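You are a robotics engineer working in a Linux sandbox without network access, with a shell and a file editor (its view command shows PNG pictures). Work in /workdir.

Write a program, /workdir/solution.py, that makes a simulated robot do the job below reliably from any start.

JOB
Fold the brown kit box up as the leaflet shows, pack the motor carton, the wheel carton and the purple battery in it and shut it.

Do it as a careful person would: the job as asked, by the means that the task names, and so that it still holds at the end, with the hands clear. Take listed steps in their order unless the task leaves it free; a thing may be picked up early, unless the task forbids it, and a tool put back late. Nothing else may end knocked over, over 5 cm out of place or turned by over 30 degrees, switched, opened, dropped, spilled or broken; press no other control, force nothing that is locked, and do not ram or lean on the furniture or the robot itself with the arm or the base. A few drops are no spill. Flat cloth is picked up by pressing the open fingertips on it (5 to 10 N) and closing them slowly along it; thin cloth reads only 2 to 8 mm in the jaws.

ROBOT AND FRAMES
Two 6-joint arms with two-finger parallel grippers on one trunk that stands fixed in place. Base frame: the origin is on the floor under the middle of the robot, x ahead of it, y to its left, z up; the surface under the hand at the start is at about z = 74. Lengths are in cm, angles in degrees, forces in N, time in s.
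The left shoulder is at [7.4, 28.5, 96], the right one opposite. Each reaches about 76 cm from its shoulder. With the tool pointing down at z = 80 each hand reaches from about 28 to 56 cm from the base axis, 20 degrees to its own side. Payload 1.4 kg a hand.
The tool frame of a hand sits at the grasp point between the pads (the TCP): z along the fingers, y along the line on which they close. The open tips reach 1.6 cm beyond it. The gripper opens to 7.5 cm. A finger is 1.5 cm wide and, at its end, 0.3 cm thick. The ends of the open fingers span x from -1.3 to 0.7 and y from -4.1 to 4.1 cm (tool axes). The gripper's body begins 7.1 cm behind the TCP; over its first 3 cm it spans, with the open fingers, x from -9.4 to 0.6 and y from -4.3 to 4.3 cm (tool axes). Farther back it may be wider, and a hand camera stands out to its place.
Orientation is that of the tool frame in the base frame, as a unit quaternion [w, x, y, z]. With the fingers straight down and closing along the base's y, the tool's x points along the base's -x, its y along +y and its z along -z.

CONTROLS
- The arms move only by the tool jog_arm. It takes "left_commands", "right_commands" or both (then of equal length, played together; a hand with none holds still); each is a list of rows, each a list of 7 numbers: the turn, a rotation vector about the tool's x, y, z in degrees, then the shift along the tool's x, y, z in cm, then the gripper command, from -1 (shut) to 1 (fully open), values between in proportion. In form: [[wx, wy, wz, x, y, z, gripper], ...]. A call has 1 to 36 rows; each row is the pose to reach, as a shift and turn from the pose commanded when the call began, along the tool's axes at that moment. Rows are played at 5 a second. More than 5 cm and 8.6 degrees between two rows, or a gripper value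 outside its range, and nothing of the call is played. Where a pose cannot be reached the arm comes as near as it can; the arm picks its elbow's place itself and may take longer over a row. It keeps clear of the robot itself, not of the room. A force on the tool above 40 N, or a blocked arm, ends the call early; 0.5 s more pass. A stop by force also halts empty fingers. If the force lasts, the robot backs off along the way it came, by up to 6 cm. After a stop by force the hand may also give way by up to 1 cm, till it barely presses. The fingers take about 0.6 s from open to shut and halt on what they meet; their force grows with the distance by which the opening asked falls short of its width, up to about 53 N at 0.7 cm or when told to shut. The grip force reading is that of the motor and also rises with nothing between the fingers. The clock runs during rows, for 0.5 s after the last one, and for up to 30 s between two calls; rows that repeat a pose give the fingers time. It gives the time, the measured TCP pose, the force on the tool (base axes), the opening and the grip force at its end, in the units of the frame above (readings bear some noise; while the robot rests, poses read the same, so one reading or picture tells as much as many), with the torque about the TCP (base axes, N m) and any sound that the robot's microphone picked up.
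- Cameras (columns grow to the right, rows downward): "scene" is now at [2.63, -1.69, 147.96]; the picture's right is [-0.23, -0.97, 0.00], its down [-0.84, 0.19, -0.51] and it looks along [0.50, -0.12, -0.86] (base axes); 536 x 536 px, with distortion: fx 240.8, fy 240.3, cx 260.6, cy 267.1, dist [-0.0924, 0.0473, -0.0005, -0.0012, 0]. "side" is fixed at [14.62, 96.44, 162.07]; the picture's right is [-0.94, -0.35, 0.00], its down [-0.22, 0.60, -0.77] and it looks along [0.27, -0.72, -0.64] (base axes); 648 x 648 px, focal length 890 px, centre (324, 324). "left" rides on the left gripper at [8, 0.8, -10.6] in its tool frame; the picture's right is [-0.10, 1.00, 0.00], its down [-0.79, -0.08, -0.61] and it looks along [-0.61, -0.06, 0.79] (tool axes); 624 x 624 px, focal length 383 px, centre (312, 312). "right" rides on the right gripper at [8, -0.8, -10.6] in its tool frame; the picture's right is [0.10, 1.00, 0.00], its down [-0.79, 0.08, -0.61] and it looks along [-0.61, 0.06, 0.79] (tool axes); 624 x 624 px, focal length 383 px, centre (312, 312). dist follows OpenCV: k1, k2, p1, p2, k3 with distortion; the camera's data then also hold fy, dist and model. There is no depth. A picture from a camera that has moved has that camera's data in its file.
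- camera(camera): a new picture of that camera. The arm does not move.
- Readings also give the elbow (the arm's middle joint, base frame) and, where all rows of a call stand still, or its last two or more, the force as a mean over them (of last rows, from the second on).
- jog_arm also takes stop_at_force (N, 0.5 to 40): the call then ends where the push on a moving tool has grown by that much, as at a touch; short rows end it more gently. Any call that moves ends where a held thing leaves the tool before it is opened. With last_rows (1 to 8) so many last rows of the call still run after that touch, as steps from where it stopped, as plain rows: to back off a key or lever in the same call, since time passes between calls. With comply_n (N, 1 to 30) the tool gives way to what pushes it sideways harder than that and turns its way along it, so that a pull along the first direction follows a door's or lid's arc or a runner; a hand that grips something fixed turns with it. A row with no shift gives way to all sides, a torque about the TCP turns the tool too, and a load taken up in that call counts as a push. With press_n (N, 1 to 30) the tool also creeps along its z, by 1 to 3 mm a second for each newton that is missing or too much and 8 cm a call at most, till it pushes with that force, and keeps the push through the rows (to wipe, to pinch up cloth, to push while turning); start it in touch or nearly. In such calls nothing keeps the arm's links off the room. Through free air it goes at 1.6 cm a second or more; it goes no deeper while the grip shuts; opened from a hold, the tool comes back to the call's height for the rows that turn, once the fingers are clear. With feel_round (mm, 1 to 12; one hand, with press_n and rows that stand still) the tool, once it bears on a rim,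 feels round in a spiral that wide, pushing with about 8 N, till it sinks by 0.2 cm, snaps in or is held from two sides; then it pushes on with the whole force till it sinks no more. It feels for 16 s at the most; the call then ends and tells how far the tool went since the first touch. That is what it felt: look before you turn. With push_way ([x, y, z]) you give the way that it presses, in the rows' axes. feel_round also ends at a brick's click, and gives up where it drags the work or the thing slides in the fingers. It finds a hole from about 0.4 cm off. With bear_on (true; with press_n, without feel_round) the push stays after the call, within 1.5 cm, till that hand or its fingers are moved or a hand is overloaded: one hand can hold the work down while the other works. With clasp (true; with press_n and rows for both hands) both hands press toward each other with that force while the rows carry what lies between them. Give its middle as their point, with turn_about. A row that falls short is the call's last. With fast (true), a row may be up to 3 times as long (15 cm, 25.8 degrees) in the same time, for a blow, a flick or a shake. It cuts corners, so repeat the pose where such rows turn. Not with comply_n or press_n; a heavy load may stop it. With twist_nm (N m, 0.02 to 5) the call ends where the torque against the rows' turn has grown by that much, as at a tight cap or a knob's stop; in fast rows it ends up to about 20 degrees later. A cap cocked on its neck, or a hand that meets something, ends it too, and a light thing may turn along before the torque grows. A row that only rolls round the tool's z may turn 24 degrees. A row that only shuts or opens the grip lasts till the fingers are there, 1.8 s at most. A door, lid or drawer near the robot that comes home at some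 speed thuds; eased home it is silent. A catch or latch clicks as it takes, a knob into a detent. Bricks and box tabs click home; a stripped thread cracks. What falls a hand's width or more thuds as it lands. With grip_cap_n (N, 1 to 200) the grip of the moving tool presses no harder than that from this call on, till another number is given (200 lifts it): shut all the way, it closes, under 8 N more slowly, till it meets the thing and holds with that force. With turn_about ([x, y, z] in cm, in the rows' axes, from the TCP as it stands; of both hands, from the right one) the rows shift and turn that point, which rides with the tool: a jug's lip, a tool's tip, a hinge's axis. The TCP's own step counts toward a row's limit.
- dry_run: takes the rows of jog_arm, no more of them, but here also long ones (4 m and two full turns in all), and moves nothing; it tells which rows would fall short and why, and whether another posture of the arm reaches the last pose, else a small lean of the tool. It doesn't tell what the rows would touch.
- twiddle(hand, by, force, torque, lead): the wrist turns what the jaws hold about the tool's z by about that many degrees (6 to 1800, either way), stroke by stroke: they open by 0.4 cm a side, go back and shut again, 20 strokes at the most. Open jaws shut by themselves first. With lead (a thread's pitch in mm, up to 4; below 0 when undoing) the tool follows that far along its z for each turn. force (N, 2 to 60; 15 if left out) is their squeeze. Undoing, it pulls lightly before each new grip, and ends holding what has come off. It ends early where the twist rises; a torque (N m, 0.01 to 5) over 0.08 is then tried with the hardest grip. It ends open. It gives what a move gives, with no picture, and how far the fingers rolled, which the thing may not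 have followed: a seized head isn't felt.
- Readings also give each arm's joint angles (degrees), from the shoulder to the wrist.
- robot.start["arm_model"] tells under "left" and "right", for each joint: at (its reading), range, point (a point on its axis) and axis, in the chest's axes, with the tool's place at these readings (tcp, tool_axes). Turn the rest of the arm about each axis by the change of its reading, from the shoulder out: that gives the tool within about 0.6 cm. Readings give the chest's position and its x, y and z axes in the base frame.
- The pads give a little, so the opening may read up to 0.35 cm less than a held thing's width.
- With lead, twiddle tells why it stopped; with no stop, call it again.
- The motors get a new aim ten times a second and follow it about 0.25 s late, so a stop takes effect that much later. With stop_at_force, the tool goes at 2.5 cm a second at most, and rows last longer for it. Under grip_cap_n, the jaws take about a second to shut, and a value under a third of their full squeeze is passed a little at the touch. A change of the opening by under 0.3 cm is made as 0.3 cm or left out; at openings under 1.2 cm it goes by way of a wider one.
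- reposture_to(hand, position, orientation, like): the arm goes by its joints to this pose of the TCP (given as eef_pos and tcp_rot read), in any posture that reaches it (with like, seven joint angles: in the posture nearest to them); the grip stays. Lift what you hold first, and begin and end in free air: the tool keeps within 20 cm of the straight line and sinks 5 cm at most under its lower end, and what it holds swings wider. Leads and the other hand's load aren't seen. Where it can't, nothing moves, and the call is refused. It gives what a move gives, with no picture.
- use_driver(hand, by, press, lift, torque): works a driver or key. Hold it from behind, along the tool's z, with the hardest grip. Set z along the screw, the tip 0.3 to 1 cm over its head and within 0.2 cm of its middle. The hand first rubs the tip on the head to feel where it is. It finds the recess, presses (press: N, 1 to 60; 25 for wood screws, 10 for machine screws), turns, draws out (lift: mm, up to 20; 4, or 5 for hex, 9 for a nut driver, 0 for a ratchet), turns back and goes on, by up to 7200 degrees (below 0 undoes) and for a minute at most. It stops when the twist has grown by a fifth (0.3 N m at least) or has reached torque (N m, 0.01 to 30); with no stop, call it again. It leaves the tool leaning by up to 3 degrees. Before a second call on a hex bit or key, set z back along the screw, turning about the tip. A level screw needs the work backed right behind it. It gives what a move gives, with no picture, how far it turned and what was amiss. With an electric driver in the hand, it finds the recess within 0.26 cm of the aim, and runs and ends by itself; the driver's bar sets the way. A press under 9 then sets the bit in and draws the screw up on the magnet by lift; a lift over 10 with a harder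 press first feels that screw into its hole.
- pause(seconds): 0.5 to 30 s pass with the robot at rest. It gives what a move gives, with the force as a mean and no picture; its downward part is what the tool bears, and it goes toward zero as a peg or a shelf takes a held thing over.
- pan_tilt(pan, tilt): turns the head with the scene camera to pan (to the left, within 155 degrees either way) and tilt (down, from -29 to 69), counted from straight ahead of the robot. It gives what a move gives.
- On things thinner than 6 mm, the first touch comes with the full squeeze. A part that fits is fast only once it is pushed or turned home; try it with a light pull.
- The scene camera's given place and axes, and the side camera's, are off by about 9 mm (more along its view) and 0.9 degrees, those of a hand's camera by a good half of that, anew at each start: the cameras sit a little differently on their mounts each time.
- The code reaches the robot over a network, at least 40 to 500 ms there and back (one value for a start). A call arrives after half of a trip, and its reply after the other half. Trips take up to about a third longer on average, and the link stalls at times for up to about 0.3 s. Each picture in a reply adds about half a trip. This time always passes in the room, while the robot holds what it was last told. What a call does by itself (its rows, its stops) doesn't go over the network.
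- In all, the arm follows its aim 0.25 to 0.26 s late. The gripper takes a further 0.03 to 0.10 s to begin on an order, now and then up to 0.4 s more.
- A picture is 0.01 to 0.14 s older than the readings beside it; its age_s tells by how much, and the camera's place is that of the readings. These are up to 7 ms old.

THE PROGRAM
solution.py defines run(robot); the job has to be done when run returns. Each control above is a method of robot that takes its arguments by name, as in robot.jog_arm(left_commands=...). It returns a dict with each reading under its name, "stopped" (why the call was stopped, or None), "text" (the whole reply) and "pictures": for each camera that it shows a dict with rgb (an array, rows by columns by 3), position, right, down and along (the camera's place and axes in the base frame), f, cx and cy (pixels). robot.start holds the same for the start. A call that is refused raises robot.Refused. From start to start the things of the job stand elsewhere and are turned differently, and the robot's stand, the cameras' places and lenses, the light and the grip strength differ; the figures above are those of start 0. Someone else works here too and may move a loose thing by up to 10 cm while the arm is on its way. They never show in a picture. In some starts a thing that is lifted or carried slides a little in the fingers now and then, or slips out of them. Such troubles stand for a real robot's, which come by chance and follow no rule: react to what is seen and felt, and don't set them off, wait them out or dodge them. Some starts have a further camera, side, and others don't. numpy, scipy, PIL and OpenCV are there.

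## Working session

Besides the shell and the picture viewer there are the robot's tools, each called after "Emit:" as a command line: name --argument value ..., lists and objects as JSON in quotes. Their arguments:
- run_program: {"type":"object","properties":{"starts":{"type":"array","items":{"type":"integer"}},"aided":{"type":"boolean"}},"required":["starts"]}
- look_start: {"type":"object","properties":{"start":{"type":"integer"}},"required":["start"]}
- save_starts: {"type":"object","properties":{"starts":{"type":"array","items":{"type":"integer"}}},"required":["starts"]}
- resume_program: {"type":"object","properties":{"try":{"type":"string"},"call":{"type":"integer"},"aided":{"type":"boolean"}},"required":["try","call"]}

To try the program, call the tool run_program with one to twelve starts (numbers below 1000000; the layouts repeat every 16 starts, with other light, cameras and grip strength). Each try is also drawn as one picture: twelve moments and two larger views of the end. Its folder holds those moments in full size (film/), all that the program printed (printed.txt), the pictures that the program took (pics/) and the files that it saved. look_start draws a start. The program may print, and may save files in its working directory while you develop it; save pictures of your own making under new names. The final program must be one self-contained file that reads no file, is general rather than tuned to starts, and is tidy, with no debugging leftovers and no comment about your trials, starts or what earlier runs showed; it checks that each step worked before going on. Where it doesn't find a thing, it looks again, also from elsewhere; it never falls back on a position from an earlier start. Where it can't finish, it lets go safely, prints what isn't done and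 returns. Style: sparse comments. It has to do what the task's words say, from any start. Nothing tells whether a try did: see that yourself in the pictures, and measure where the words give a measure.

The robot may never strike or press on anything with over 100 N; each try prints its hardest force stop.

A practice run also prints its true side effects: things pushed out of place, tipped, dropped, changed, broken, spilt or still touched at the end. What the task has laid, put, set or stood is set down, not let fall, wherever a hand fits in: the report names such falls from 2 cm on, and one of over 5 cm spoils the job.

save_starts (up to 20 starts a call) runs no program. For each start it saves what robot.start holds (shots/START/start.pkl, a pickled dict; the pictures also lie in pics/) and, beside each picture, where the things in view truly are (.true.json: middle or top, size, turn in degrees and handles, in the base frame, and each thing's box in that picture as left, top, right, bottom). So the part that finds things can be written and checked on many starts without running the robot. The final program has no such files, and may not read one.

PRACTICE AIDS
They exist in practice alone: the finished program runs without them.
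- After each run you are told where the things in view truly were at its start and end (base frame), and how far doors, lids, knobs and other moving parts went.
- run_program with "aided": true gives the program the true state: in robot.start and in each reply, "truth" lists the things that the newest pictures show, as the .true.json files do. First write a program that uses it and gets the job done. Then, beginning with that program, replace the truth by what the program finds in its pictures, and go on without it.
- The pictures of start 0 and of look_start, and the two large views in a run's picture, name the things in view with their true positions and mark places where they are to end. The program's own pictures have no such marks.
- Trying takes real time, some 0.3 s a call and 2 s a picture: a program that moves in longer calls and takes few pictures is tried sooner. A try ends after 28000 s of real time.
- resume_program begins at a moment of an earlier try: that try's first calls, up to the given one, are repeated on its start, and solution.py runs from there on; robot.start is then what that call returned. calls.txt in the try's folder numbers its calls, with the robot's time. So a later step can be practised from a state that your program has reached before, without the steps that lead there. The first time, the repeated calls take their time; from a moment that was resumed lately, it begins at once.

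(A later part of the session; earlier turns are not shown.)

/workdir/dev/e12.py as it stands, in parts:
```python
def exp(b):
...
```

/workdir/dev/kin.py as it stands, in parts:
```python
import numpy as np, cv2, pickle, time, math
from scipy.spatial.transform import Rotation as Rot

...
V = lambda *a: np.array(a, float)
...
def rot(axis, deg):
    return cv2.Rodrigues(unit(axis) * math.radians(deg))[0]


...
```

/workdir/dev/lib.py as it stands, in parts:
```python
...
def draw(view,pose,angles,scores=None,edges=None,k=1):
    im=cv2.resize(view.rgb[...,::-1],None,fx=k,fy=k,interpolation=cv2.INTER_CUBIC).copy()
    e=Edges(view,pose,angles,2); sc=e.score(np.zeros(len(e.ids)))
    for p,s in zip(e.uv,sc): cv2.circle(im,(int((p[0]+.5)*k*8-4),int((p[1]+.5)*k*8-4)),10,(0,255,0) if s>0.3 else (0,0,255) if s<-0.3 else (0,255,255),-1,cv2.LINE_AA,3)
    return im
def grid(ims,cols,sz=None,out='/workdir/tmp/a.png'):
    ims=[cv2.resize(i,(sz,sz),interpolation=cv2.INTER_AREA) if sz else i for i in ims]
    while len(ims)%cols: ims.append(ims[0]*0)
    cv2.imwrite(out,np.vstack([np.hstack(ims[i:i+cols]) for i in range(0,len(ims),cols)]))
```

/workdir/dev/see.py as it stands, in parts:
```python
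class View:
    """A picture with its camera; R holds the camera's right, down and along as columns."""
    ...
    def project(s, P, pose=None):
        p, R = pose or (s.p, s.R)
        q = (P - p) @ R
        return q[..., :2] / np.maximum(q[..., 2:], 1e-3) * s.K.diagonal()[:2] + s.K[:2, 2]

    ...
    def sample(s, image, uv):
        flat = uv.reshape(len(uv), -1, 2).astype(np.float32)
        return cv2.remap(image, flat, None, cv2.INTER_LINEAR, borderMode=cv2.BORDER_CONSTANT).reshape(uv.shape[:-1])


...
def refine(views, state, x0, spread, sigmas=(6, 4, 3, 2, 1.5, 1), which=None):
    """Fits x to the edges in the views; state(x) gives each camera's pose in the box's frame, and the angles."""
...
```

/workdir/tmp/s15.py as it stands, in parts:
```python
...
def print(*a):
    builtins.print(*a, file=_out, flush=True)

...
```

```bash
cd /workdir && cat dev/see.py dev/lib.py dev/mock.py show.sh
```

```text
class View:
    """A picture with its camera; R holds the camera's right, down and along as columns."""
    def __init__(s, pic):
        s.rgb = pic['rgb']
        s.p, s.R = np.array(pic['position'], float), np.array([pic['right'], pic['down'], pic['along']], float).T
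        s.K = np.array([[pic['f'], 0, pic['cx']], [0, pic.get('fy', pic['f']), pic['cy']], [0, 0, 1]], float)
        if 'dist' in pic:
            s.rgb = cv2.undistort(s.rgb, s.K, np.array(pic['dist'], float))
        c = cv2.GaussianBlur(s.rgb.astype(np.float32), (0, 0), 0.6)
        s.grey = np.log(c[..., :2].mean(2) + 10)
        s.free = np.ones(s.grey.shape, np.uint8)

    def project(s, P, pose=None):
        p, R = pose or (s.p, s.R)
        q = (P - p) @ R
        return q[..., :2] / np.maximum(q[..., 2:], 1e-3) * s.K.diagonal()[:2] + s.K[:2, 2]

    def ground(s, uv, z):
        d = np.concatenate([(uv - s.K[:2, 2]) / s.K.diagonal()[:2], np.ones_like(uv[..., :1])], -1) @ s.R.T
        return s.p + d * (z - s.p[2]) / d[..., 2:]

    def sample(s, image, uv):
        flat = uv.reshape(len(uv), -1, 2).astype(np.float32)
        return cv2.remap(image, flat, None, cv2.INTER_LINEAR, borderMode=cv2.BORDER_CONSTANT).reshape(uv.shape[:-1])


def placed(angles):
    F = frames(angles)
    R = np.array([F[n][0] for n in NAMES])[SITE_PANEL]
    t = np.array([F[n][1] for n in NAMES])[SITE_PANEL]
    return F, R, np.einsum('nij,nj->ni', R, SITE_AT) + t


class Edges:
    """How well the picture shows each piece of edge, at offsets across its expected place."""
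    def __init__(s, view, pose, angles, reach, which=None):
        eye = pose[0]
        F, R, P = placed(angles)
        half, up = np.einsum('nij,nj->ni', R, SITE_HALF), R[:, :, 2]
        out = np.cross(half, up)
        out /= np.linalg.norm(out, axis=1, keepdims=True)
        look = eye - P
        face = np.sign((look * up).sum(1))
        crease = SITE_CHILD >= 0
        bend = np.array([angles.get(n, 0.0) for n in NAMES])[SITE_CHILD] * crease
        shows = ~crease & ((look * out).sum(1) > 0)
        s.lift = np.where(shows, 0, face * CARD / 2)[:, None] * up
        s.lift -= (crease * face * CARD / 2 * np.tan(np.radians(np.clip(bend, 0, 100)) / 2))[:, None] * out
        P = P + s.lift
        uv = view.project(P, pose)
        along = (view.project(P + half, pose) - view.project(P - half, pose)) / 2
        length = np.linalg.norm(along, axis=1)
        normal = along[:, ::-1] * [-1, 1] / (length[:, None] + 1e-6)
        across = lambda d: abs(((view.project(P + d, pose) - uv) * normal).sum(1))
        width = np.where(crease, across(0.3 * out), shows * across(CARD / 2 * up))
        ok = (((P - eye) @ pose[1][:, 2]) > 4) & (length > 1.5) & (view.sample(view.free, uv) > 0)
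        ok &= ~crease | (abs((look * up).sum(1)) > 0.15 * np.linalg.norm(look, axis=1))
        if which is not None:
            ok &= which
        ok[ok] = ~hidden(F, eye, P[ok])
        s.view, s.ids = view, np.flatnonzero(ok)
        s.uv, s.normal, s.lift = uv[ok], normal[ok], s.lift[ok]
        s.offsets = np.arange(-reach, reach + 0.1, 0.5)
        if not ok.any():
            s.odds = np.zeros((0, len(s.offsets)))
            return
        pad = 16
        steps = np.arange(-reach - pad / 2, reach + pad / 2 + 0.1, 0.5)
        grid = (s.uv[:, None, None] + steps[:, None, None] * s.normal[:, None, None]
                + np.linspace(-0.85, 0.85, 9)[:, None] * along[ok][:, None, None])
        grey, seen = view.sample(view.grey, grid).mean(2), view.sample(view.free, grid).min(2) > 0
        rows, mid = np.arange(len(grey))[:, None], np.arange(len(s.offsets)) + pad
        at = lambda k: grey[rows, mid + k]
        flank = np.clip(np.round(2 * width[ok] + 3), 4, pad).astype(int)[:, None]
        core = np.clip(np.round(width[ok]), 1, 4).astype(int)[:, None]
        line = np.minimum(at(flank), at(-flank)) - (at(core) + at(0) + at(-core)) / 3
        step = abs(at(2) + at(3) - at(-2) - at(-3) - 0.3 * (at(8) - at(-8))) / 2
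        flat = (crease & (bend < 20))[ok, None]
        sure = (shows & (width > 0.6))[ok, None]
        strength = np.where(flat, line / 0.018, np.where(sure, np.maximum(line / 0.05, np.minimum(step / 0.04, 0.8)),
                                                         np.maximum(line / 0.05, step / 0.025)))
        strength = np.maximum(strength, 0)
        odds = 0.05 + strength ** 2 / (1 + strength ** 2) * (1 + 0.15 * np.minimum(strength, 6))
        valid = seen[rows, mid] & seen[rows, mid + flank] & seen[rows, mid - flank]
        s.odds = np.where(valid, odds, 0.2)

    def shift(s, pose, P):
        return ((s.view.project(P[s.ids] + s.lift, pose) - s.uv) * s.normal).sum(1)

    def match(s, shift, sigma):
        """The likely offset of each piece near the given one, and its weight."""
        near = np.exp(-0.5 * ((s.offsets - shift[:, None]) / sigma) ** 2)
        w = near * s.odds ** 2
        total = w.sum(1) + 1e-9
        level = total / (near.sum(1) + 1e-9)
        return (w * s.offsets).sum(1) / total, level / (level + 0.1)

    def score(s, shift):
        k = np.clip(np.round((shift - s.offsets[0]) * 2), 0, len(s.offsets) - 1).astype(int)
        return np.log(s.odds[np.arange(len(k)), k] / 0.2)


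def refine(views, state, x0, spread, sigmas=(6, 4, 3, 2, 1.5, 1), which=None):
    """Fits x to the edges in the views; state(x) gives each camera's pose in the box's frame, and the angles."""
    x = np.array(x0, float)
    for sigma in sigmas:
        poses, angles = state(x)
        edges = [Edges(v, p, angles, np.ceil(3 * sigma + 2), which) for v, p in zip(views, poses)]

        def shifts(x):
            poses, angles = state(x)
            P = placed(angles)[2]
            return [e.shift(p, P) for e, p in zip(edges, poses)]
        zero = np.concatenate(shifts(x))
        J = np.array([np.concatenate(shifts(x + 0.01 * d)) - zero for d in np.eye(len(x))]).T / 0.01
        cuts, dx = np.cumsum([len(e.ids) for e in edges])[:-1], np.zeros(len(x))
        for _ in range(8):
            now = np.split(J @ dx, cuts)
            aim, w = map(np.concatenate, zip(*[e.match(d, sigma) for e, d in zip(edges, now)]))
            w = w / (1.0 + 0.3 * sigma ** 2)
            info = J.T @ (J * w[:, None])
            new = np.linalg.solve(info + np.diag(spread ** -2.0), J.T @ (w * aim) + (x0 - x) / spread ** 2)
            dx += 1.5 * (new - dx)
        x += dx
    scores = [e.score(d) for e, d in zip(edges, np.split(J @ dx, cuts))]
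    return x, info, edges, scores
import sys,pickle,json,glob,os
for _f in ('kin','model','see'): exec(open(f'/workdir/dev/{_f}.py').read())
def draw(view,pose,angles,scores=None,edges=None,k=1):
    im=cv2.resize(view.rgb[...,::-1],None,fx=k,fy=k,interpolation=cv2.INTER_CUBIC).copy()
    e=Edges(view,pose,angles,2); sc=e.score(np.zeros(len(e.ids)))
    for p,s in zip(e.uv,sc): cv2.circle(im,(int((p[0]+.5)*k*8-4),int((p[1]+.5)*k*8-4)),10,(0,255,0) if s>0.3 else (0,0,255) if s<-0.3 else (0,255,255),-1,cv2.LINE_AA,3)
    return im
def grid(ims,cols,sz=None,out='/workdir/tmp/a.png'):
    ims=[cv2.resize(i,(sz,sz),interpolation=cv2.INTER_AREA) if sz else i for i in ims]
    while len(ims)%cols: ims.append(ims[0]*0)
    cv2.imwrite(out,np.vstack([np.hstack(ims[i:i+cols]) for i in range(0,len(ims),cols)]))
import sys, json, glob, os, runpy
sys.path.insert(0,'/workdir/dev')
from kin import *
class Mock:
    bot=None
    class Refused(Exception): pass
    def __init__(s, n):
        s.start=pickle.load(open(f'/workdir/shots/{n}/start.pkl','rb'))
        T={}
        for f in glob.glob(f'/workdir/shots/{n}/pics/*.true.json'):
            for t in json.load(open(f))['things']: T[t['name']]=t
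        if len(sys.argv)>2: T['brown kit box']['centre'][:2]=map(float,sys.argv[2:4]); T['brown kit box']['yaw']=float(sys.argv[4])
        s.start['truth']=list(T.values())
        s.cur=dict(s.start); s.P={h:(np.array(s.start[h+'_eef_pos']),quat_R(s.start[h+'_tcp_rot'])) for h in HANDS}
    def jog_arm(s, left_commands=None, right_commands=None, **kw):
        r=dict(s.cur)
        for h,rows in (('left',left_commands),('right',right_commands)):
            if rows is None: continue
            assert 1<=len(rows)<=36
            p0,R0=s.P[h]; pp,Rp=p0,R0
            for row in rows:
                R=R0@Rot.from_rotvec(np.radians(row[:3])).as_matrix(); p=p0+R0@row[3:6]
                assert np.linalg.norm(p-pp)<=5 and np.linalg.norm(rotvec(R.T@Rp))<=8.6, ('row too long',np.linalg.norm(p-pp),np.linalg.norm(rotvec(R.T@Rp)))
                pp,Rp=p,R
            s.P[h]=(p,R); q=ik(h,p,R)
            if s.bot: p,R=s.bot.want[h].tcp,s.bot.want[h].R
            r[h+'_eef_pos']=list(p); r[h+'_tcp_rot']=R_quat(R); r[h+'_joint angles']=list(np.insert(q,2,0)); r[h+'_finger_gap']=(rows[-1][6]+1)*3.75
            n=len(rows)
        r['clock']+=n*0.2+0.7; r['text']='clock: 0'; s.cur=r
        return r
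    def camera(s,camera): return s.start
    def pause(s,seconds): return s.cur
    def pan_tilt(s,**k): return s.cur
if __name__=='__main__':
    os.chdir('/workdir/tmp')
    m=Mock(int(sys.argv[1])); runpy.run_path('/workdir/solution.py')['run'](m); print('mock ok', m.cur['clock'])
#!/bin/bash
# show.sh [cols] [size]: output and pictures of the newest run
R=${RUN:-$(ls -d runs/* | tail -1)}; echo $R; cat $R/out.txt 2>/dev/null | cut -c1-260; tail -5 $R/printed.txt | cut -c1-300
F=$(ls $R/pics/*.png | grep -v /000_); [ -n "$F" ] && python3 dev/mont.py tmp/a.png ${1:-4} ${2:-480} $F
```

View /workdir/start0/pics/000_scene.png

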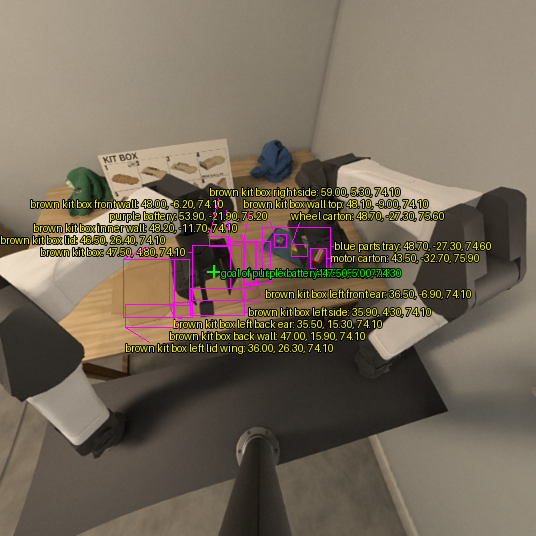

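View /workdir/start0/pics/000_side.png

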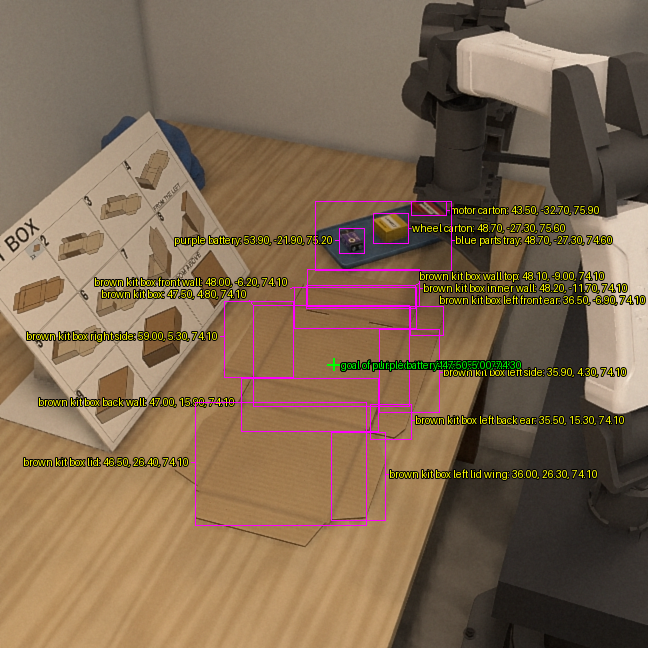

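```bash
cd /workdir && cat dev/e11.py dev/e12.py tmp/g1.py tmp/g2.py tmp/t1.py tmp/f1.py; ls runs; ls shots/0 shots/0/pics
```

```text
def exp(b):
    b.cam('scene')
    o, B = b.box()
    P = lambda u, v, w: o + B @ V(u, v, w)
    RR = lambda f: B @ rot(Y, f) @ tool(V(0, 0.55, -1), -Y)
    def I(u, w, f, g, F=0, shut=False):
        return Aim(P(-u, 0, w), RR(f), g, (0, 0, -F), V(0, -g / 2, 1.6), shut)
    g = 7.5
    b.go(left=Aim(V(35, 40, 95), DOWN), right=I(7, 8, -18, g), joint=True)
    b.go(right=[I(7, 1.5, -18, g), I(7, 0.3, -18, g), I(7, 0.3, -18, g, 15)], hold=1, step=0.7); b.state('down', ['right'])
    z = b.where('right')[2] - 74
    s = 7 * np.sin(np.radians(18))
    for a in (0, 5, 10, 20, 30, 45, 60):
        ui = 7.2 + 1.4 * a / 60
        d = V(9.15 + 4.85 * np.cos(np.radians(a)) - ui, 4.85 * np.sin(np.radians(a)))
        g = np.sqrt(d @ d - s * s); f = np.degrees(np.arctan2(d[1], d[0]) - np.arctan2(s, g))
        b.go(right=I(ui, z, f, g, 15), turn=2, hold=1); b.state(f'a {a} f {f:.0f} g {g:.1f} grip {b.last["right_gripper_force"]}', ['right'])
    b.cam('right')
    def rel():
        b.go(right=I(ui, z, 0, 7.5, 10), hold=2); b.state('released')
        b.take(b.r.pause(seconds=5)); b.state('after 5 s', [])
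    if b.T['left side']['now'] < 30: return
    rel()
    for f in (0, 20, 40):
        b.go(right=[I(ui, z, 0, 2.5, 15), I(ui, z, 0, 0.8, 15), I(ui, z, f, 0.8, 15)], rows=5, hold=3); b.state(f'squeezed {f}', ['right'])
        if f == 20: b.cam('right')
        rel()
    b.take(b.r.pause(seconds=30)); b.state('after 30 s', [])
    b.cam('right')
def exp(b):
    o, B = b.box()
    rng = np.random.default_rng(int(o[0] * 10))
    park = {'left': Aim(V(27, 42, 98), DOWN, 7.5), 'right': Aim(V(27, -42, 98), DOWN, 7.5)}
    b.go(joint=True, **park); b.cam('scene')
    for h in HANDS:
        n = 0
        while n < 14:
            tgt = o + B @ V(rng.uniform(-8, 8), rng.uniform(-14, 22) if h == 'left' else rng.uniform(-14, 4), 0)
            rad = unit((tgt - V(6, 30 * SIDE[h], 74)))
            z = unit(-Z + rad * rng.uniform(-0.2, 0.9) + np.cross(Z, rad) * rng.uniform(-0.6, 0.6))
            R = tool(z, rot(Z, rng.uniform(-100, 100)) @ -rad)
            p = tgt - z * rng.uniform(7, 15) - R[:, 0] * 2
            cam = p + R @ V(8, 0, -12)
            if margin(h, p - R @ TIP, R) < 8 or p[2] < 80 or cam[0] < 24 or cam[2] < 82 or p[0] > o[0] + 8 or (p - 18 * z)[0] < 24: continue
            b.go(joint=True, step=3, turn=5, hold=2, **{h: Aim(p, R, 7.5 if n % 2 else 0)}); b.cam(h); n += 1
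        b.go(joint=True, step=3, turn=5, **{h: park[h]})
exec(open('dev/lib.py').read())
out=pickle.load(open('tmp/f1.pkl','rb'))
res=[];ims=[]
def darkmask(v):
    c=cv2.GaussianBlur(v.rgb.astype(np.float32),(0,0),1.5)
    bad=((c[...,0]-c[...,2])<0.36*c[...,0]+3).astype(np.uint8)
    bad=cv2.dilate(cv2.morphologyEx(bad,cv2.MORPH_OPEN,np.ones((9,9))),np.ones((9,9)))
    return 1-bad
for n in (0,3,7):
  for hand in HANDS:
    items=[t for t in out if t[0]==n and t[1]==hand]
    med=np.median([t[6][5] for t in items])
    for _,h,c,r,o,B,x1,f in items:
        v=View(c); v.free=darkmask(v)
        tip=np.array(r[h+'_eef_pos'])
        def state(x):
            D=Rot.from_rotvec(np.radians(x[3:])).as_matrix()
            return [(B.T@(tip+x[:3]+D@(v.p-tip)-o),B.T@D@v.R)],{}
        D=Rot.from_rotvec(np.radians(x1[3:])).as_matrix()
        starts=[V(*(v.p+x1[:3]-tip-D@(v.p-tip)),*x1[3:])]+[V(a,b,0,0,0,med) for a,b in((0,0),(.8,0),(-.8,0),(0,.8),(0,-.8))]
        best=None
        for x0 in starts:
            x,info,e,sc=refine([v],state,x0,V(3,3,3,8,8,8),(8,6,4,3,2,1.5,1,1))
            if best is None or sc[0].sum()>best[0]: best=(sc[0].sum(),x,info,len(sc[0]))
        s,x,info,m=best
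        sd=np.sqrt(np.diag(np.linalg.inv(info+1e-4*np.eye(6))))
        print(n,h[0],int(s),m,x.round(1),sd.round(1)[[0,2,3,5]]) if n!=7 else 0
        res.append((n,h,c,r,o,B,x,info,s,m,state(x)[0][0]))
        if n==3: ims.append(draw(v,state(x)[0][0],{}))
pickle.dump(res,open('tmp/g1.pkl','wb')); grid(ims[8:20],4,470)
exec(open('dev/lib.py').read())
from scipy.optimize import least_squares
np.set_printoptions(suppress=True,linewidth=200,precision=2)
res=pickle.load(open('tmp/g1.pkl','rb'))
def RV(d): return Rot.from_rotvec(np.radians(d)).as_matrix()
for mode in ('joint','joint+tool','tool'):
 print(mode)
 for n in (0,3,7):
  for h in HANDS:
    it=[t for t in res if t[0]==n and t[1]==h and t[8]/t[9]>0.95]
    D=[]
    for _,_,c,r,o,B,x,info,s,m,pose in it:
        p,R=np.array(r[h+'_eef_pos']),quat_R(r[h+'_tcp_rot']); v=View(c)
        q=np.delete(np.array(r[h+'_joint angles']),2)
        D.append((ik(h,p,R),R.T@(v.p-p),R.T@v.R,o+B@pose[0],B@pose[1],q))
    o=it[0][4]
    def f(z,raw=False):
        out=[]
        for q,cp,cR,tp,tR,_ in D:
            p,R=fk(h,q+z[:6]*('joint' in mode))
            if 'tool' in mode: p=p+R@z[13:16]; R=R@RV(z[16:19])
            W=rot(Z,z[12]); 
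            P=p+R@(cp+z[6:9]); C=R@RV(z[9:12])@cR
            e=rotvec(W@tR@C.T); tipm=o+W@(tp-o)+W@tR@(C.T@(p-P))
            out.append(np.r_[(tipm-p)/0.1,e/0.2])
        if raw: return np.array(out)*[.1,.1,.1,.2,.2,.2]
        return np.r_[np.ravel(out),z[:6]/4,z[6:9]/0.4,z[9:12]/0.4,z[12]/0.3,z[13:16]/0.5,z[16:19]/4]
    z=least_squares(f,np.zeros(19)).x
    print(n,h[0],len(D),'rms',np.sqrt((f(z,True)**2).mean(0)),'q',z[:6],'cam',z[6:12],z[12].round(1),z[13:] if 'tool' in mode else '')
print(D[0][0],D[0][5],D[0][1],D[1][1])
exec(open('dev/lib.py').read())
np.set_printoptions(suppress=True,linewidth=200,precision=2)
def tips(red,guess):
    out=[]
    for g in guess:
        x0,y0=int(g[0])-40,int(g[1])-40
        w=cv2.resize(red[y0:y0+90,x0:x0+80],None,fx=4,fy=4,interpolation=cv2.INTER_CUBIC)
        lo=np.percentile(w[200:],5); hi=np.median(w[:200])
        m=(w<(lo+hi)/2).astype(np.uint8); m=cv2.morphologyEx(m,cv2.MORPH_OPEN,np.ones((9,9)))
        n,lab=cv2.connectedComponents(m); k=np.bincount(lab[-1][lab[-1]>0]).argmax()
        ys,xs=np.nonzero(lab==k); top=ys.min()
        out.append((x0+(xs[ys<top+16].mean()+.5)/4-.5,y0+top/4-.5))
    return np.array(out)
from scipy.optimize import least_squares
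ims=[]
def go(tag,h,pics,r,c):
    red=np.max([cv2.GaussianBlur(p[...,0].astype(np.float32),(0,0),0.5) for p in pics],0)
    v=View(c); p,R=np.array(r[h+'_eef_pos']),quat_R(r[h+'_tcp_rot'])
    A=np.array([(0.5,s*(3.75+.15),1.55) for s in(-1,1)])
    t=tips(red,v.project(p+A@R.T))
    f=lambda d:(v.project(p+(A-d)@R.T)-t).ravel()
    z=least_squares(f,np.zeros(3))
    im=cv2.cvtColor(red[200:320,170:470].astype(np.uint8),cv2.COLOR_GRAY2BGR)
    for q in t: cv2.circle(im,(int(q[0]-170),int(q[1]-200)),1,(0,0,255),-1)
    ims.append(im)
    return z.x,z.fun
for n in (0,3,7):
    log,pics=pickle.load(open(f'runs/019_start{n}/log.pkl','rb'))
    for h in HANDS:
        P=[p for p in pics if p[0]==h and p[2][h+'_finger_gap']>7]
        print(n,h,*go('',h,[p[1]['rgb'] for p in P],P[0][2],P[0][1]))
A={h:[] for h in HANDS}
for n in range(16):
    s=pickle.load(open(f'shots/{n}/start.pkl','rb'))
    for h in HANDS:
        try: A[h].append(np.r_[go('',h,[s['pictures'][h]['rgb']],s,s['pictures'][h])])
        except Exception as e: pass
for h in HANDS: print(h,np.median(A[h],0),np.array(A[h])[:,:3].T,sep='\n')
grid(ims[:36],6)
import sys,pickle,json,glob; sys.path.insert(0,'dev'); sys.path.insert(0,'tmp')
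from geo import *
from kin import *
from o import boxortho
# rough dark-line model: creases, slits, slots
L=[((-9.15,-13.4),(-9.15,13.4)),((9.15,-13.4),(9.15,13.4)),((-14,-8.4),(14,-8.4)),((-14,8.5),(14,8.5)),((-8.7,13.47),(8.7,13.47)),((-8.7,-13.8),(8.7,-13.8)),((-8.7,29.8),(8.7,29.8)),((-8.7,14),(-8.7,29.5)),((8.7,14),(8.7,29.5))]
S=[];D=[]
for a,b in L:
    a=V(*a,0.27);b=V(*b,0.27); n=int(np.linalg.norm(b-a)/1.5)
    for i in range(n): S.append(a+(b-a)*(i+.5)/n); D.append(unit(b-a))
S=np.array(S);D=np.array(D)
def moved(c,x):
    R=Rot.from_rotvec(np.radians(x[3:])).as_matrix()
    return dict(c,position=np.array(c['position'])+x[:3],**{k:R@np.array(c[k]) for k in('right','down','along')})
def ridge(c,o,B,k=10):
    im=boxortho(c,o,B,-22,22,-26,42,k).astype(np.float32)
    g=np.log(im[...,:2].mean(2)+8)
    ok=(im[...,0]>1.35*im[...,2])&(im[...,0]>45)
    ok=cv2.erode(cv2.morphologyEx(ok.astype(np.uint8),cv2.MORPH_CLOSE,np.ones((7,7))),np.ones((11,11)))
    g=cv2.GaussianBlur(g,(0,0),2.2)
    xx=cv2.Sobel(g,-1,2,0,ksize=3);yy=cv2.Sobel(g,-1,0,2,ksize=3)
    return np.clip(xx,-.02,.02)*ok,np.clip(yy,-.02,.02)*ok
def score(c0,c,o,B,xx,yy,k=10):
    P=np.concatenate([S+D*t for t in(-.5,0,.5)]); hor=np.tile(abs(D[:,0])>.5,3)
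    uv=project(c,o+P@B.T); Q=(onplane(c0,uv,74.3)-o)@B
    m=np.c_[(42-Q[:,1])*k,(22-Q[:,0])*k].astype(np.float32)[None]
    return np.where(hor,cv2.remap(xx,m,None,1)[0],cv2.remap(yy,m,None,1)[0]).sum()
from scipy.optimize import minimize
def fit(c,o,B):
    xx,yy=ridge(c,o,B); best=[]
    P=np.concatenate([S+D*t for t in(-.5,0,.5)]); hor=np.tile(abs(D[:,0])>.5,3)
    cc=(np.array(c['position'])-o)@B
    for a in np.arange(-12,12.1,1):
        Q=(P-cc)@rot(Z,a).T+cc
        t=np.zeros((2,340,580),np.float32)
        ix=((42-Q[:,1])*10-50).round().astype(int); iy=((22-Q[:,0])*10-50).round().astype(int); ok=(ix>=0)&(ix<580)&(iy>=0)&(iy<340)
        t[hor[ok]*1,iy[ok],ix[ok]]=1
        m=cv2.matchTemplate(xx,t[1],cv2.TM_CCORR)+cv2.matchTemplate(yy,t[0],cv2.TM_CCORR)
        m=m[15:-15,15:-15]
        j=np.unravel_index(m.argmax(),m.shape); best.append((m.max(),a,-(j[0]-35)/10,-(j[1]-35)/10))
    res=[]
    for s,a,du,dv in sorted(best)[::-1][:4]:
        d=-B@rot(Z,-a)@V(du,dv,0)
        x0=V(*d,0,0,-a)
        for rep in range(3):
            r=minimize(lambda x:-score(c,moved(c,x),o,B,xx,yy),x0,method='Nelder-Mead',options=dict(initial_simplex=x0+np.vstack([np.zeros(6),np.diag([.5,.5,.5,1.5,1.5,1.5])*(-1)**rep]),maxfev=500)); x0=r.x
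        res.append((r.fun,r.x))
    return min(res,key=lambda t:t[0])
if __name__=='__main__':
  out=[]
  for n in (0,3,7):
    log,pics=pickle.load(open(f'runs/019_start{n}/log.pkl','rb'))
    t=[t for t in pics[0][3] if t['name']=='brown kit box'][0]
    o=V(*t['centre'][:2],74); B=rot(Z,t['yaw'])
    for i,(h,c,r,T,tag) in enumerate(pics[1:]):
        f,x=fit(c,o,B); out.append((n,h,c,r,o,B,x,f))
        if n==3: print(n,i+1,h,round(f,1),x.round(1))
  pickle.dump(out,open('tmp/f1.pkl','wb'))
002_start0
003_start0
004_start0
004_start3
004_start6
005_start0
006_start8
007_start8
008_start8
009_start8
010_start3
011_start3
012_start6
013_start6
014_start6
015_start6
016_start6
017_start6
018_start6
019_start0
019_start3
019_start7
shots/0:
pics
start.pkl

shots/0/pics:
000_left.json
000_left.png
000_left.true.json
000_right.json
000_right.png
000_right.true.json
000_scene.json
000_scene.png
000_scene.true.json
000_side.json
000_side.png
000_side.true.json
```

```bash
cd /workdir && cat > tmp/s1.py <<'E'
exec(open('dev/lib.py').read())
ims=[]
def ortho(v,k=5,z=74.2):
    ys,xs=np.meshgrid(np.arange(70,-50,-1/k),np.arange(85,10,-1/k))
    uv=v.project(np.stack([xs,ys,xs*0+z],-1)).astype(np.float32)
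    return cv2.remap(v.rgb,uv,None,cv2.INTER_CUBIC)[...,::-1]
for n in (0,3,7):
    log,pics=pickle.load(open(f'runs/019_start{n}/log.pkl','rb'))
    ims.append(ortho(View(pics[0][1])))
for n in (1,5,9,12,14,15):
    ims.append(ortho(View(pickle.load(open(f'shots/{n}/start.pkl','rb'))['pictures']['scene'])))
grid(ims,3)
E
python3 tmp/s1.py
```

```text
(no output)
```

View /workdir/tmp/a.png

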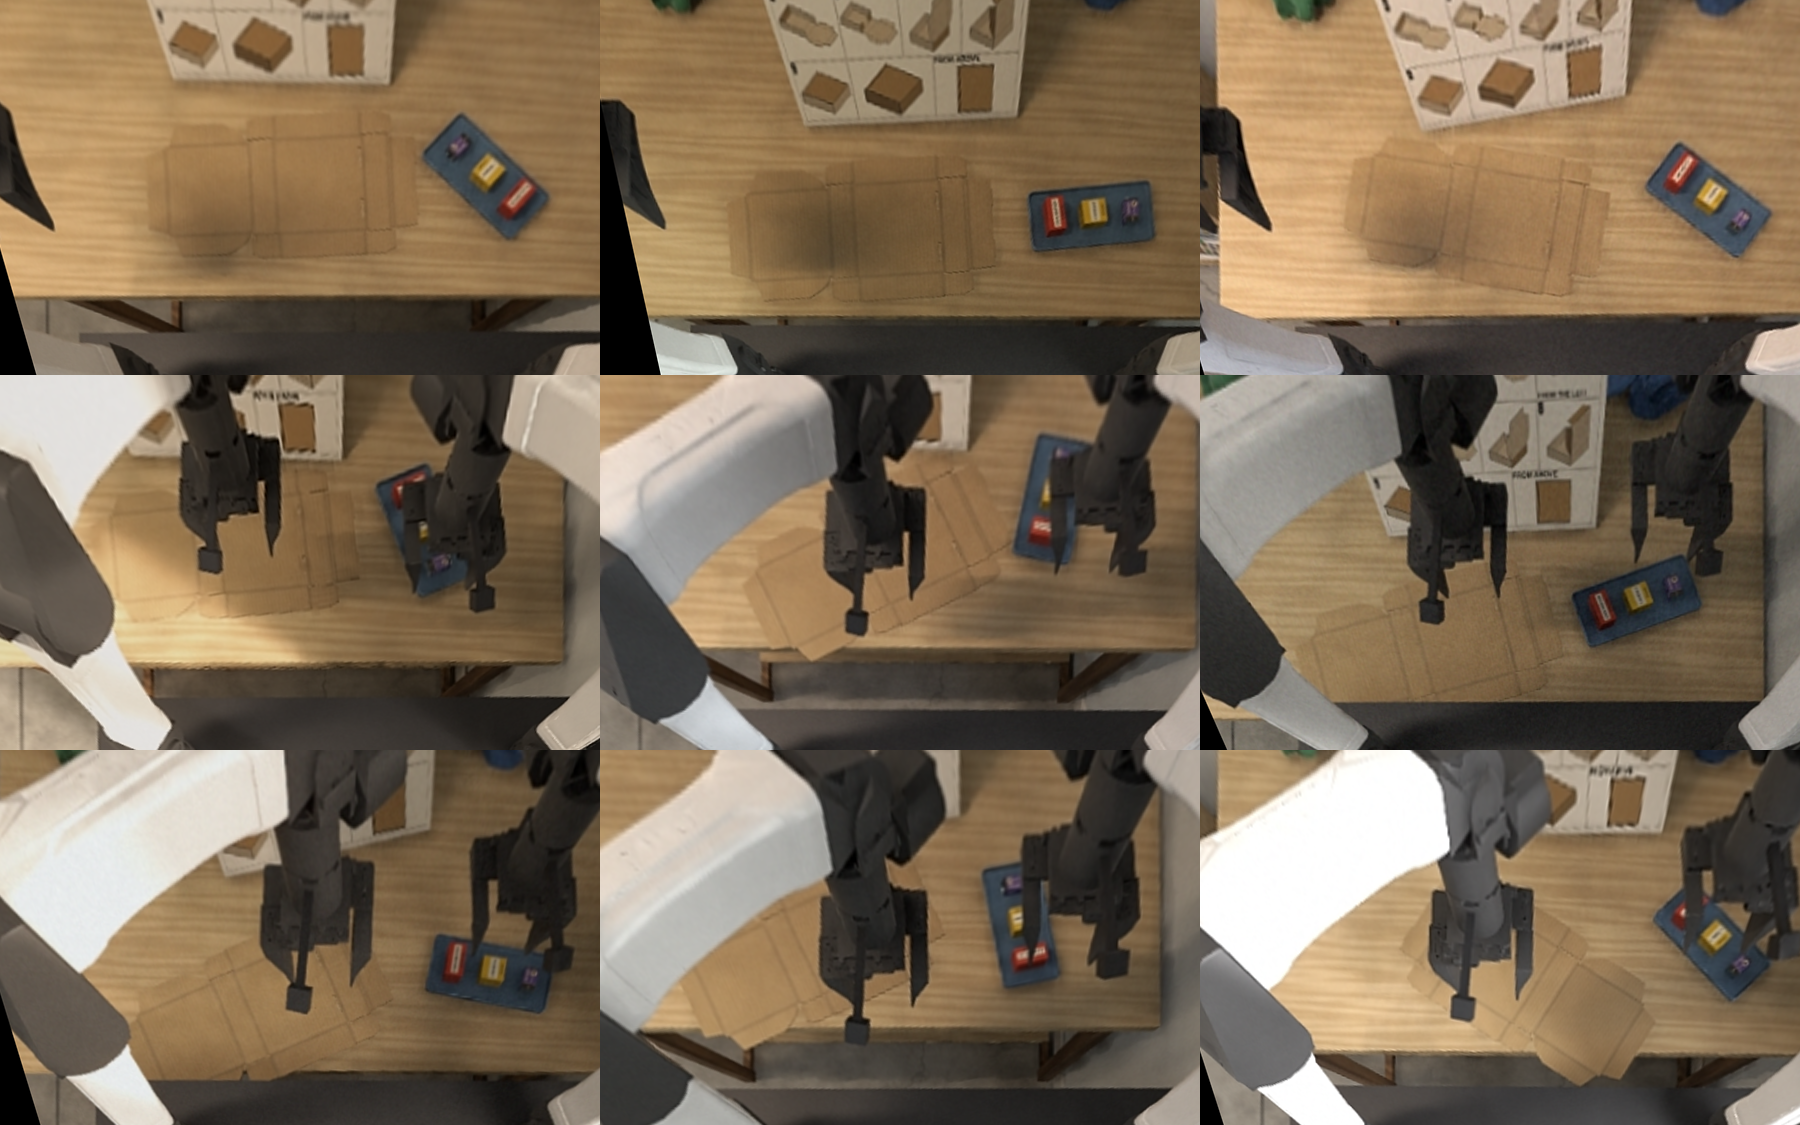

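```bash
cd /workdir && cat >> dev/see.py <<'E'


def cardish(view):
    """Leaves out of the view what is not coloured like card or wood."""
    c = cv2.GaussianBlur(view.rgb.astype(np.float32), (0, 0), 1.5)
    warm = (c[..., 0] - c[..., 2]) / (c[..., 0] + 8)
    other = cv2.morphologyEx((warm < 0.3).astype(np.uint8), cv2.MORPH_OPEN, np.ones((7, 7)))
    view.free = 1 - cv2.dilate(other, np.ones((7, 7)))
    return view


def search(view, middle, reach, yaws, scale, count=4):
    """The likeliest places (x, y, yaw) of the flat blank within reach of middle."""
    n = cv2.getOptimalDFTSize(int(2 * (reach + 36) * scale))
    axis = (np.arange(n) - n // 2) / scale
    P = np.stack([*np.meshgrid(middle[0] + axis, middle[1] + axis), np.full((n, n), middle[2] + CARD)], -1)
    uv = view.project(P)
    seen = cv2.erode(view.sample(view.free, uv) * ((P - view.p) @ view.R[:, 2] > 3), np.ones((5, 5)))
    g = cv2.GaussianBlur(view.sample(cv2.GaussianBlur(view.grey, (0, 0), 0.1 + scale / 4), uv), (0, 0), 0.3 * scale)
    xx, yy, xy = (cv2.Sobel(g, -1, *d, ksize=3) for d in ((2, 0), (0, 2), (1, 1)))
    lines = (xx - yy + 2j * xy) * (xx + yy > 0) * seen
    lines /= abs(lines) + 4 * np.median(abs(lines[lines != 0])) if lines.any() else 1
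    spectrum = fft2(lines.astype(np.complex64))
    at = np.concatenate([SITE_AT + t * SITE_HALF for t in (-0.75, -0.25, 0.25, 0.75)]) @ [1, 1j, 0]
    way = np.tile(SITE_HALF @ [1, 1j, 0], 4)
    near = abs(axis) <= reach
    found = []
    for yaw in yaws:
        turn = np.exp(1j * np.radians(yaw))
        q, pattern = at * turn * scale, np.zeros((n, n), np.complex64)
        np.add.at(pattern, (np.round(q.imag).astype(int), np.round(q.real).astype(int)), -(way * turn) ** 2 / abs(way))
        fit = ifft2(spectrum * fft2(pattern).conj()).real[near][:, near]
        i, j = np.unravel_index(fit.argmax(), fit.shape)
        found.append((fit[i, j], middle[0] + axis[near][j], middle[1] + axis[near][i], yaw))
    best = []
    for _, *x in sorted(found, reverse=True):
        if all((abs(np.subtract(x, b)) > (2, 2, 3)).any() for b in best):
            best.append(np.array(x))
    return best[:count]
E
sed -i 's/^from scipy.spatial.transform import Rotation as Rot/from scipy.fft import fft2, ifft2\nfrom scipy.optimize import least_squares\nfrom scipy.spatial.transform import Rotation as Rot/' dev/kin.py
cat > tmp/s2.py <<'E'
exec(open('dev/lib.py').read())
np.set_printoptions(suppress=True,linewidth=200,precision=1)
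def RV(d): return Rot.from_rotvec(np.radians(d)).as_matrix()
def truth(n):
    for f in glob.glob(f'/workdir/shots/{n}/pics/*.true.json'):
        for t in json.load(open(f))['things']:
            if t['name']=='brown kit box': return V(*t['centre'][:2],t['yaw'])
ims=[]
def test(n,pic):
    t0=time.time()
    v=cardish(View(pic)); c=search(v,V(42,8,74),24,np.arange(-180,180,2),3)
    res=[]
    for x0 in c:
        def state(x):
            B=rot(Z,x[2]); return [(B.T@(v.p-V(x[0],x[1],74+x[3])),B.T@RV(V(*x[4:6],0))@v.R)],{}
        x,info,e,sc=refine([v],state,np.r_[x0,0,0,0],V(3,3,3,1,.7,.7),(2,1.5,1,1))
        res.append((sc[0].sum(),len(sc[0]),x,state(x)[0][0]))
    k=int(np.argmax([r[0] for r in res])); s,m,x,pose=res[k]
    T=truth(n)
    print(n,k,np.array([r[0] for r in res]),m,(x[:3]-T),x[3:],round(time.time()-t0,1))
    ims.append(draw(v,pose,{},k=3)[450:1150,250:1150])
for n in (0,3,7):
    log,pics=pickle.load(open(f'runs/019_start{n}/log.pkl','rb')); test(n,pics[0][1])
for n in range(16): test(n,pickle.load(open(f'shots/{n}/start.pkl','rb'))['pictures']['scene'])
grid([cv2.resize(i,(600,466)) for i in ims[:6]],3)
E
python3 tmp/s2.py; head -5 runs/019_start0/calls.txt; python3 -c "
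import pickle;l,p=pickle.load(open('runs/015_start6/log.pkl','rb'));print(l[-1][1]['text']);print(l[-1][1].keys())"
```

```text
0 0 [394.2 225.9 393.7 154.1] 280 [-1.6  1.1 -0.5] [1.3 0.  0.7] 0.4
3 3 [415.2 266.8 143.3 415.6] 317 [ 0.2  0.6 -0.9] [0.6 0.5 0.4] 0.4
7 0 [387.9 244.6 386.1 154.8] 281 [0.8 1.5 0.6] [-0.8  0.5  0.2] 0.4
0 0 [211.4  55.3  42.8  52.2] 217 [-1.4  1.  -0.3] [ 1.3 -0.1  0.7] 0.4
1 0 [184.2 100.2  92.9 -41.6] 166 [ 0.9 -0.5 -0.2] [-0.3 -0.2  0.5] 0.4
2 3 [273.9 126.2 147.  274.5] 197 [ 0.5 -0.4 -0. ] [ 0.6 -0.2 -0.1] 0.4
3 2 [355.9 199.1 356.3  86.9] 249 [ 0.   0.5 -0.8] [0.4 0.4 0.5] 0.4
4 2 [223.4 122.3 224.   70.8] 261 [-0.  -1.4  1.4] [ 0.4  0.2 -0.1] 0.4
5 0 [223.  113.4  35.8  62.3] 158 [-1.  -0.5 -0.8] [0.2 0.3 0.3] 0.4
6 1 [121.4 274.6  99.8  66.8] 231 [ 0.4 -0.4  0.4] [-1.3 -0.1 -0.2] 0.4
7 0 [274.7 126.6  49.9 101.2] 220 [1.3 1.2 0.7] [-0.7  0.4 -0.1] 0.4
8 0 [276.6 145.9 276.1 145.6] 276 [ 2.5 -0.2  0.1] [-0.2 -0.1 -0.4] 0.4
9 0 [247.7 158.7 247.4 159.5] 225 [ 1.2  0.4 -0.1] [-0.4  0.5 -0.4] 0.4
10 0 [208.4 116.  112.6  98.4] 225 [-0.8 -1.2  0.1] [ 1.3 -0.4 -0.1] 0.4
11 3 [300.1 148.1 300.  300.9] 245 [-0.1  2.  -0.4] [ 0.1 -0.3  1. ] 0.4
12 2 [231.5 146.8 232.2 146.5] 211 [-0.2 -0.2  0. ] [0.2 0.4 0. ] 0.4
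13 0 [169.4  57.7 169.4  74.9] 193 [ 2.   1.3 -0.3] [-1.9  0.8 -0.2] 0.4
14 3 [66.2 47.6 62.4 89.2] 82 [-1.2  0.2 -0.7] [-0.2 -0.2 -0.1] 0.4
15 0 [219.4  35.4 115.7  43.8] 168 [-0.5  0.5 -0.2] [-1.7 -0.7 -0.3] 0.4
1 5.8 s jog_arm
2 5.9 s camera
3 10.9 s jog_arm
4 11.0 s camera
5 15.3 s jog_arm
clock: 42.7
left_eef_pos: [34.72, 39.88, 97.35]
left_tcp_rot: [0.003, 0.0, 1.0, -0.003]
left_force: [0.5, -1.9, -2.3]
left_moment: [-0.02, -0.04, -0.01]
left_finger_gap: 0.0
left_gripper_force: 42.6
left_joint angles: [-16.8, 16.0, 0.0, 87.7, 76.1, 89.5, -16.9]
left_elbow: [14.9, 32.71, 121.39]
right_eef_pos: [30.14, 12.18, 76.2]
right_tcp_rot: [-0.029, 0.776, -0.628, -0.058]
right_force: [-4.3, -3.7, 15.6]
right_moment: [-0.01, -0.71, 0.17]
right_finger_gap: 5.64
right_gripper_force: 6.0
right_joint angles: [61.6, 64.2, 0.0, 55.4, 56.0, 84.2, -40.2]
right_elbow: [18.29, -7.28, 107.49]
right joints allow a turn about the tool's z of: [160.0, -80.0]
chest position: [-0.02, -0.01, 95.99]
chest axes: [[1.0, 0.0, 0.0002], [0.0, 1.0, 0.0], [-0.0002, 0.0, 1.0]]
head pan, tilt: [0.0, 57.1]
dict_keys(['stopped', 'text', 'clock', 'left_eef_pos', 'left_tcp_rot', 'left_force', 'left_moment', 'left_finger_gap', 'left_gripper_force', 'left_joint angles', 'left_elbow', 'right_eef_pos', 'right_tcp_rot', 'right_force', 'right_moment', 'right_finger_gap', 'right_gripper_force', 'right_joint angles', 'right_elbow', "right joints allow a turn about the tool's z of", 'chest position', 'chest axes', 'head pan, tilt', 'truth'])
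```

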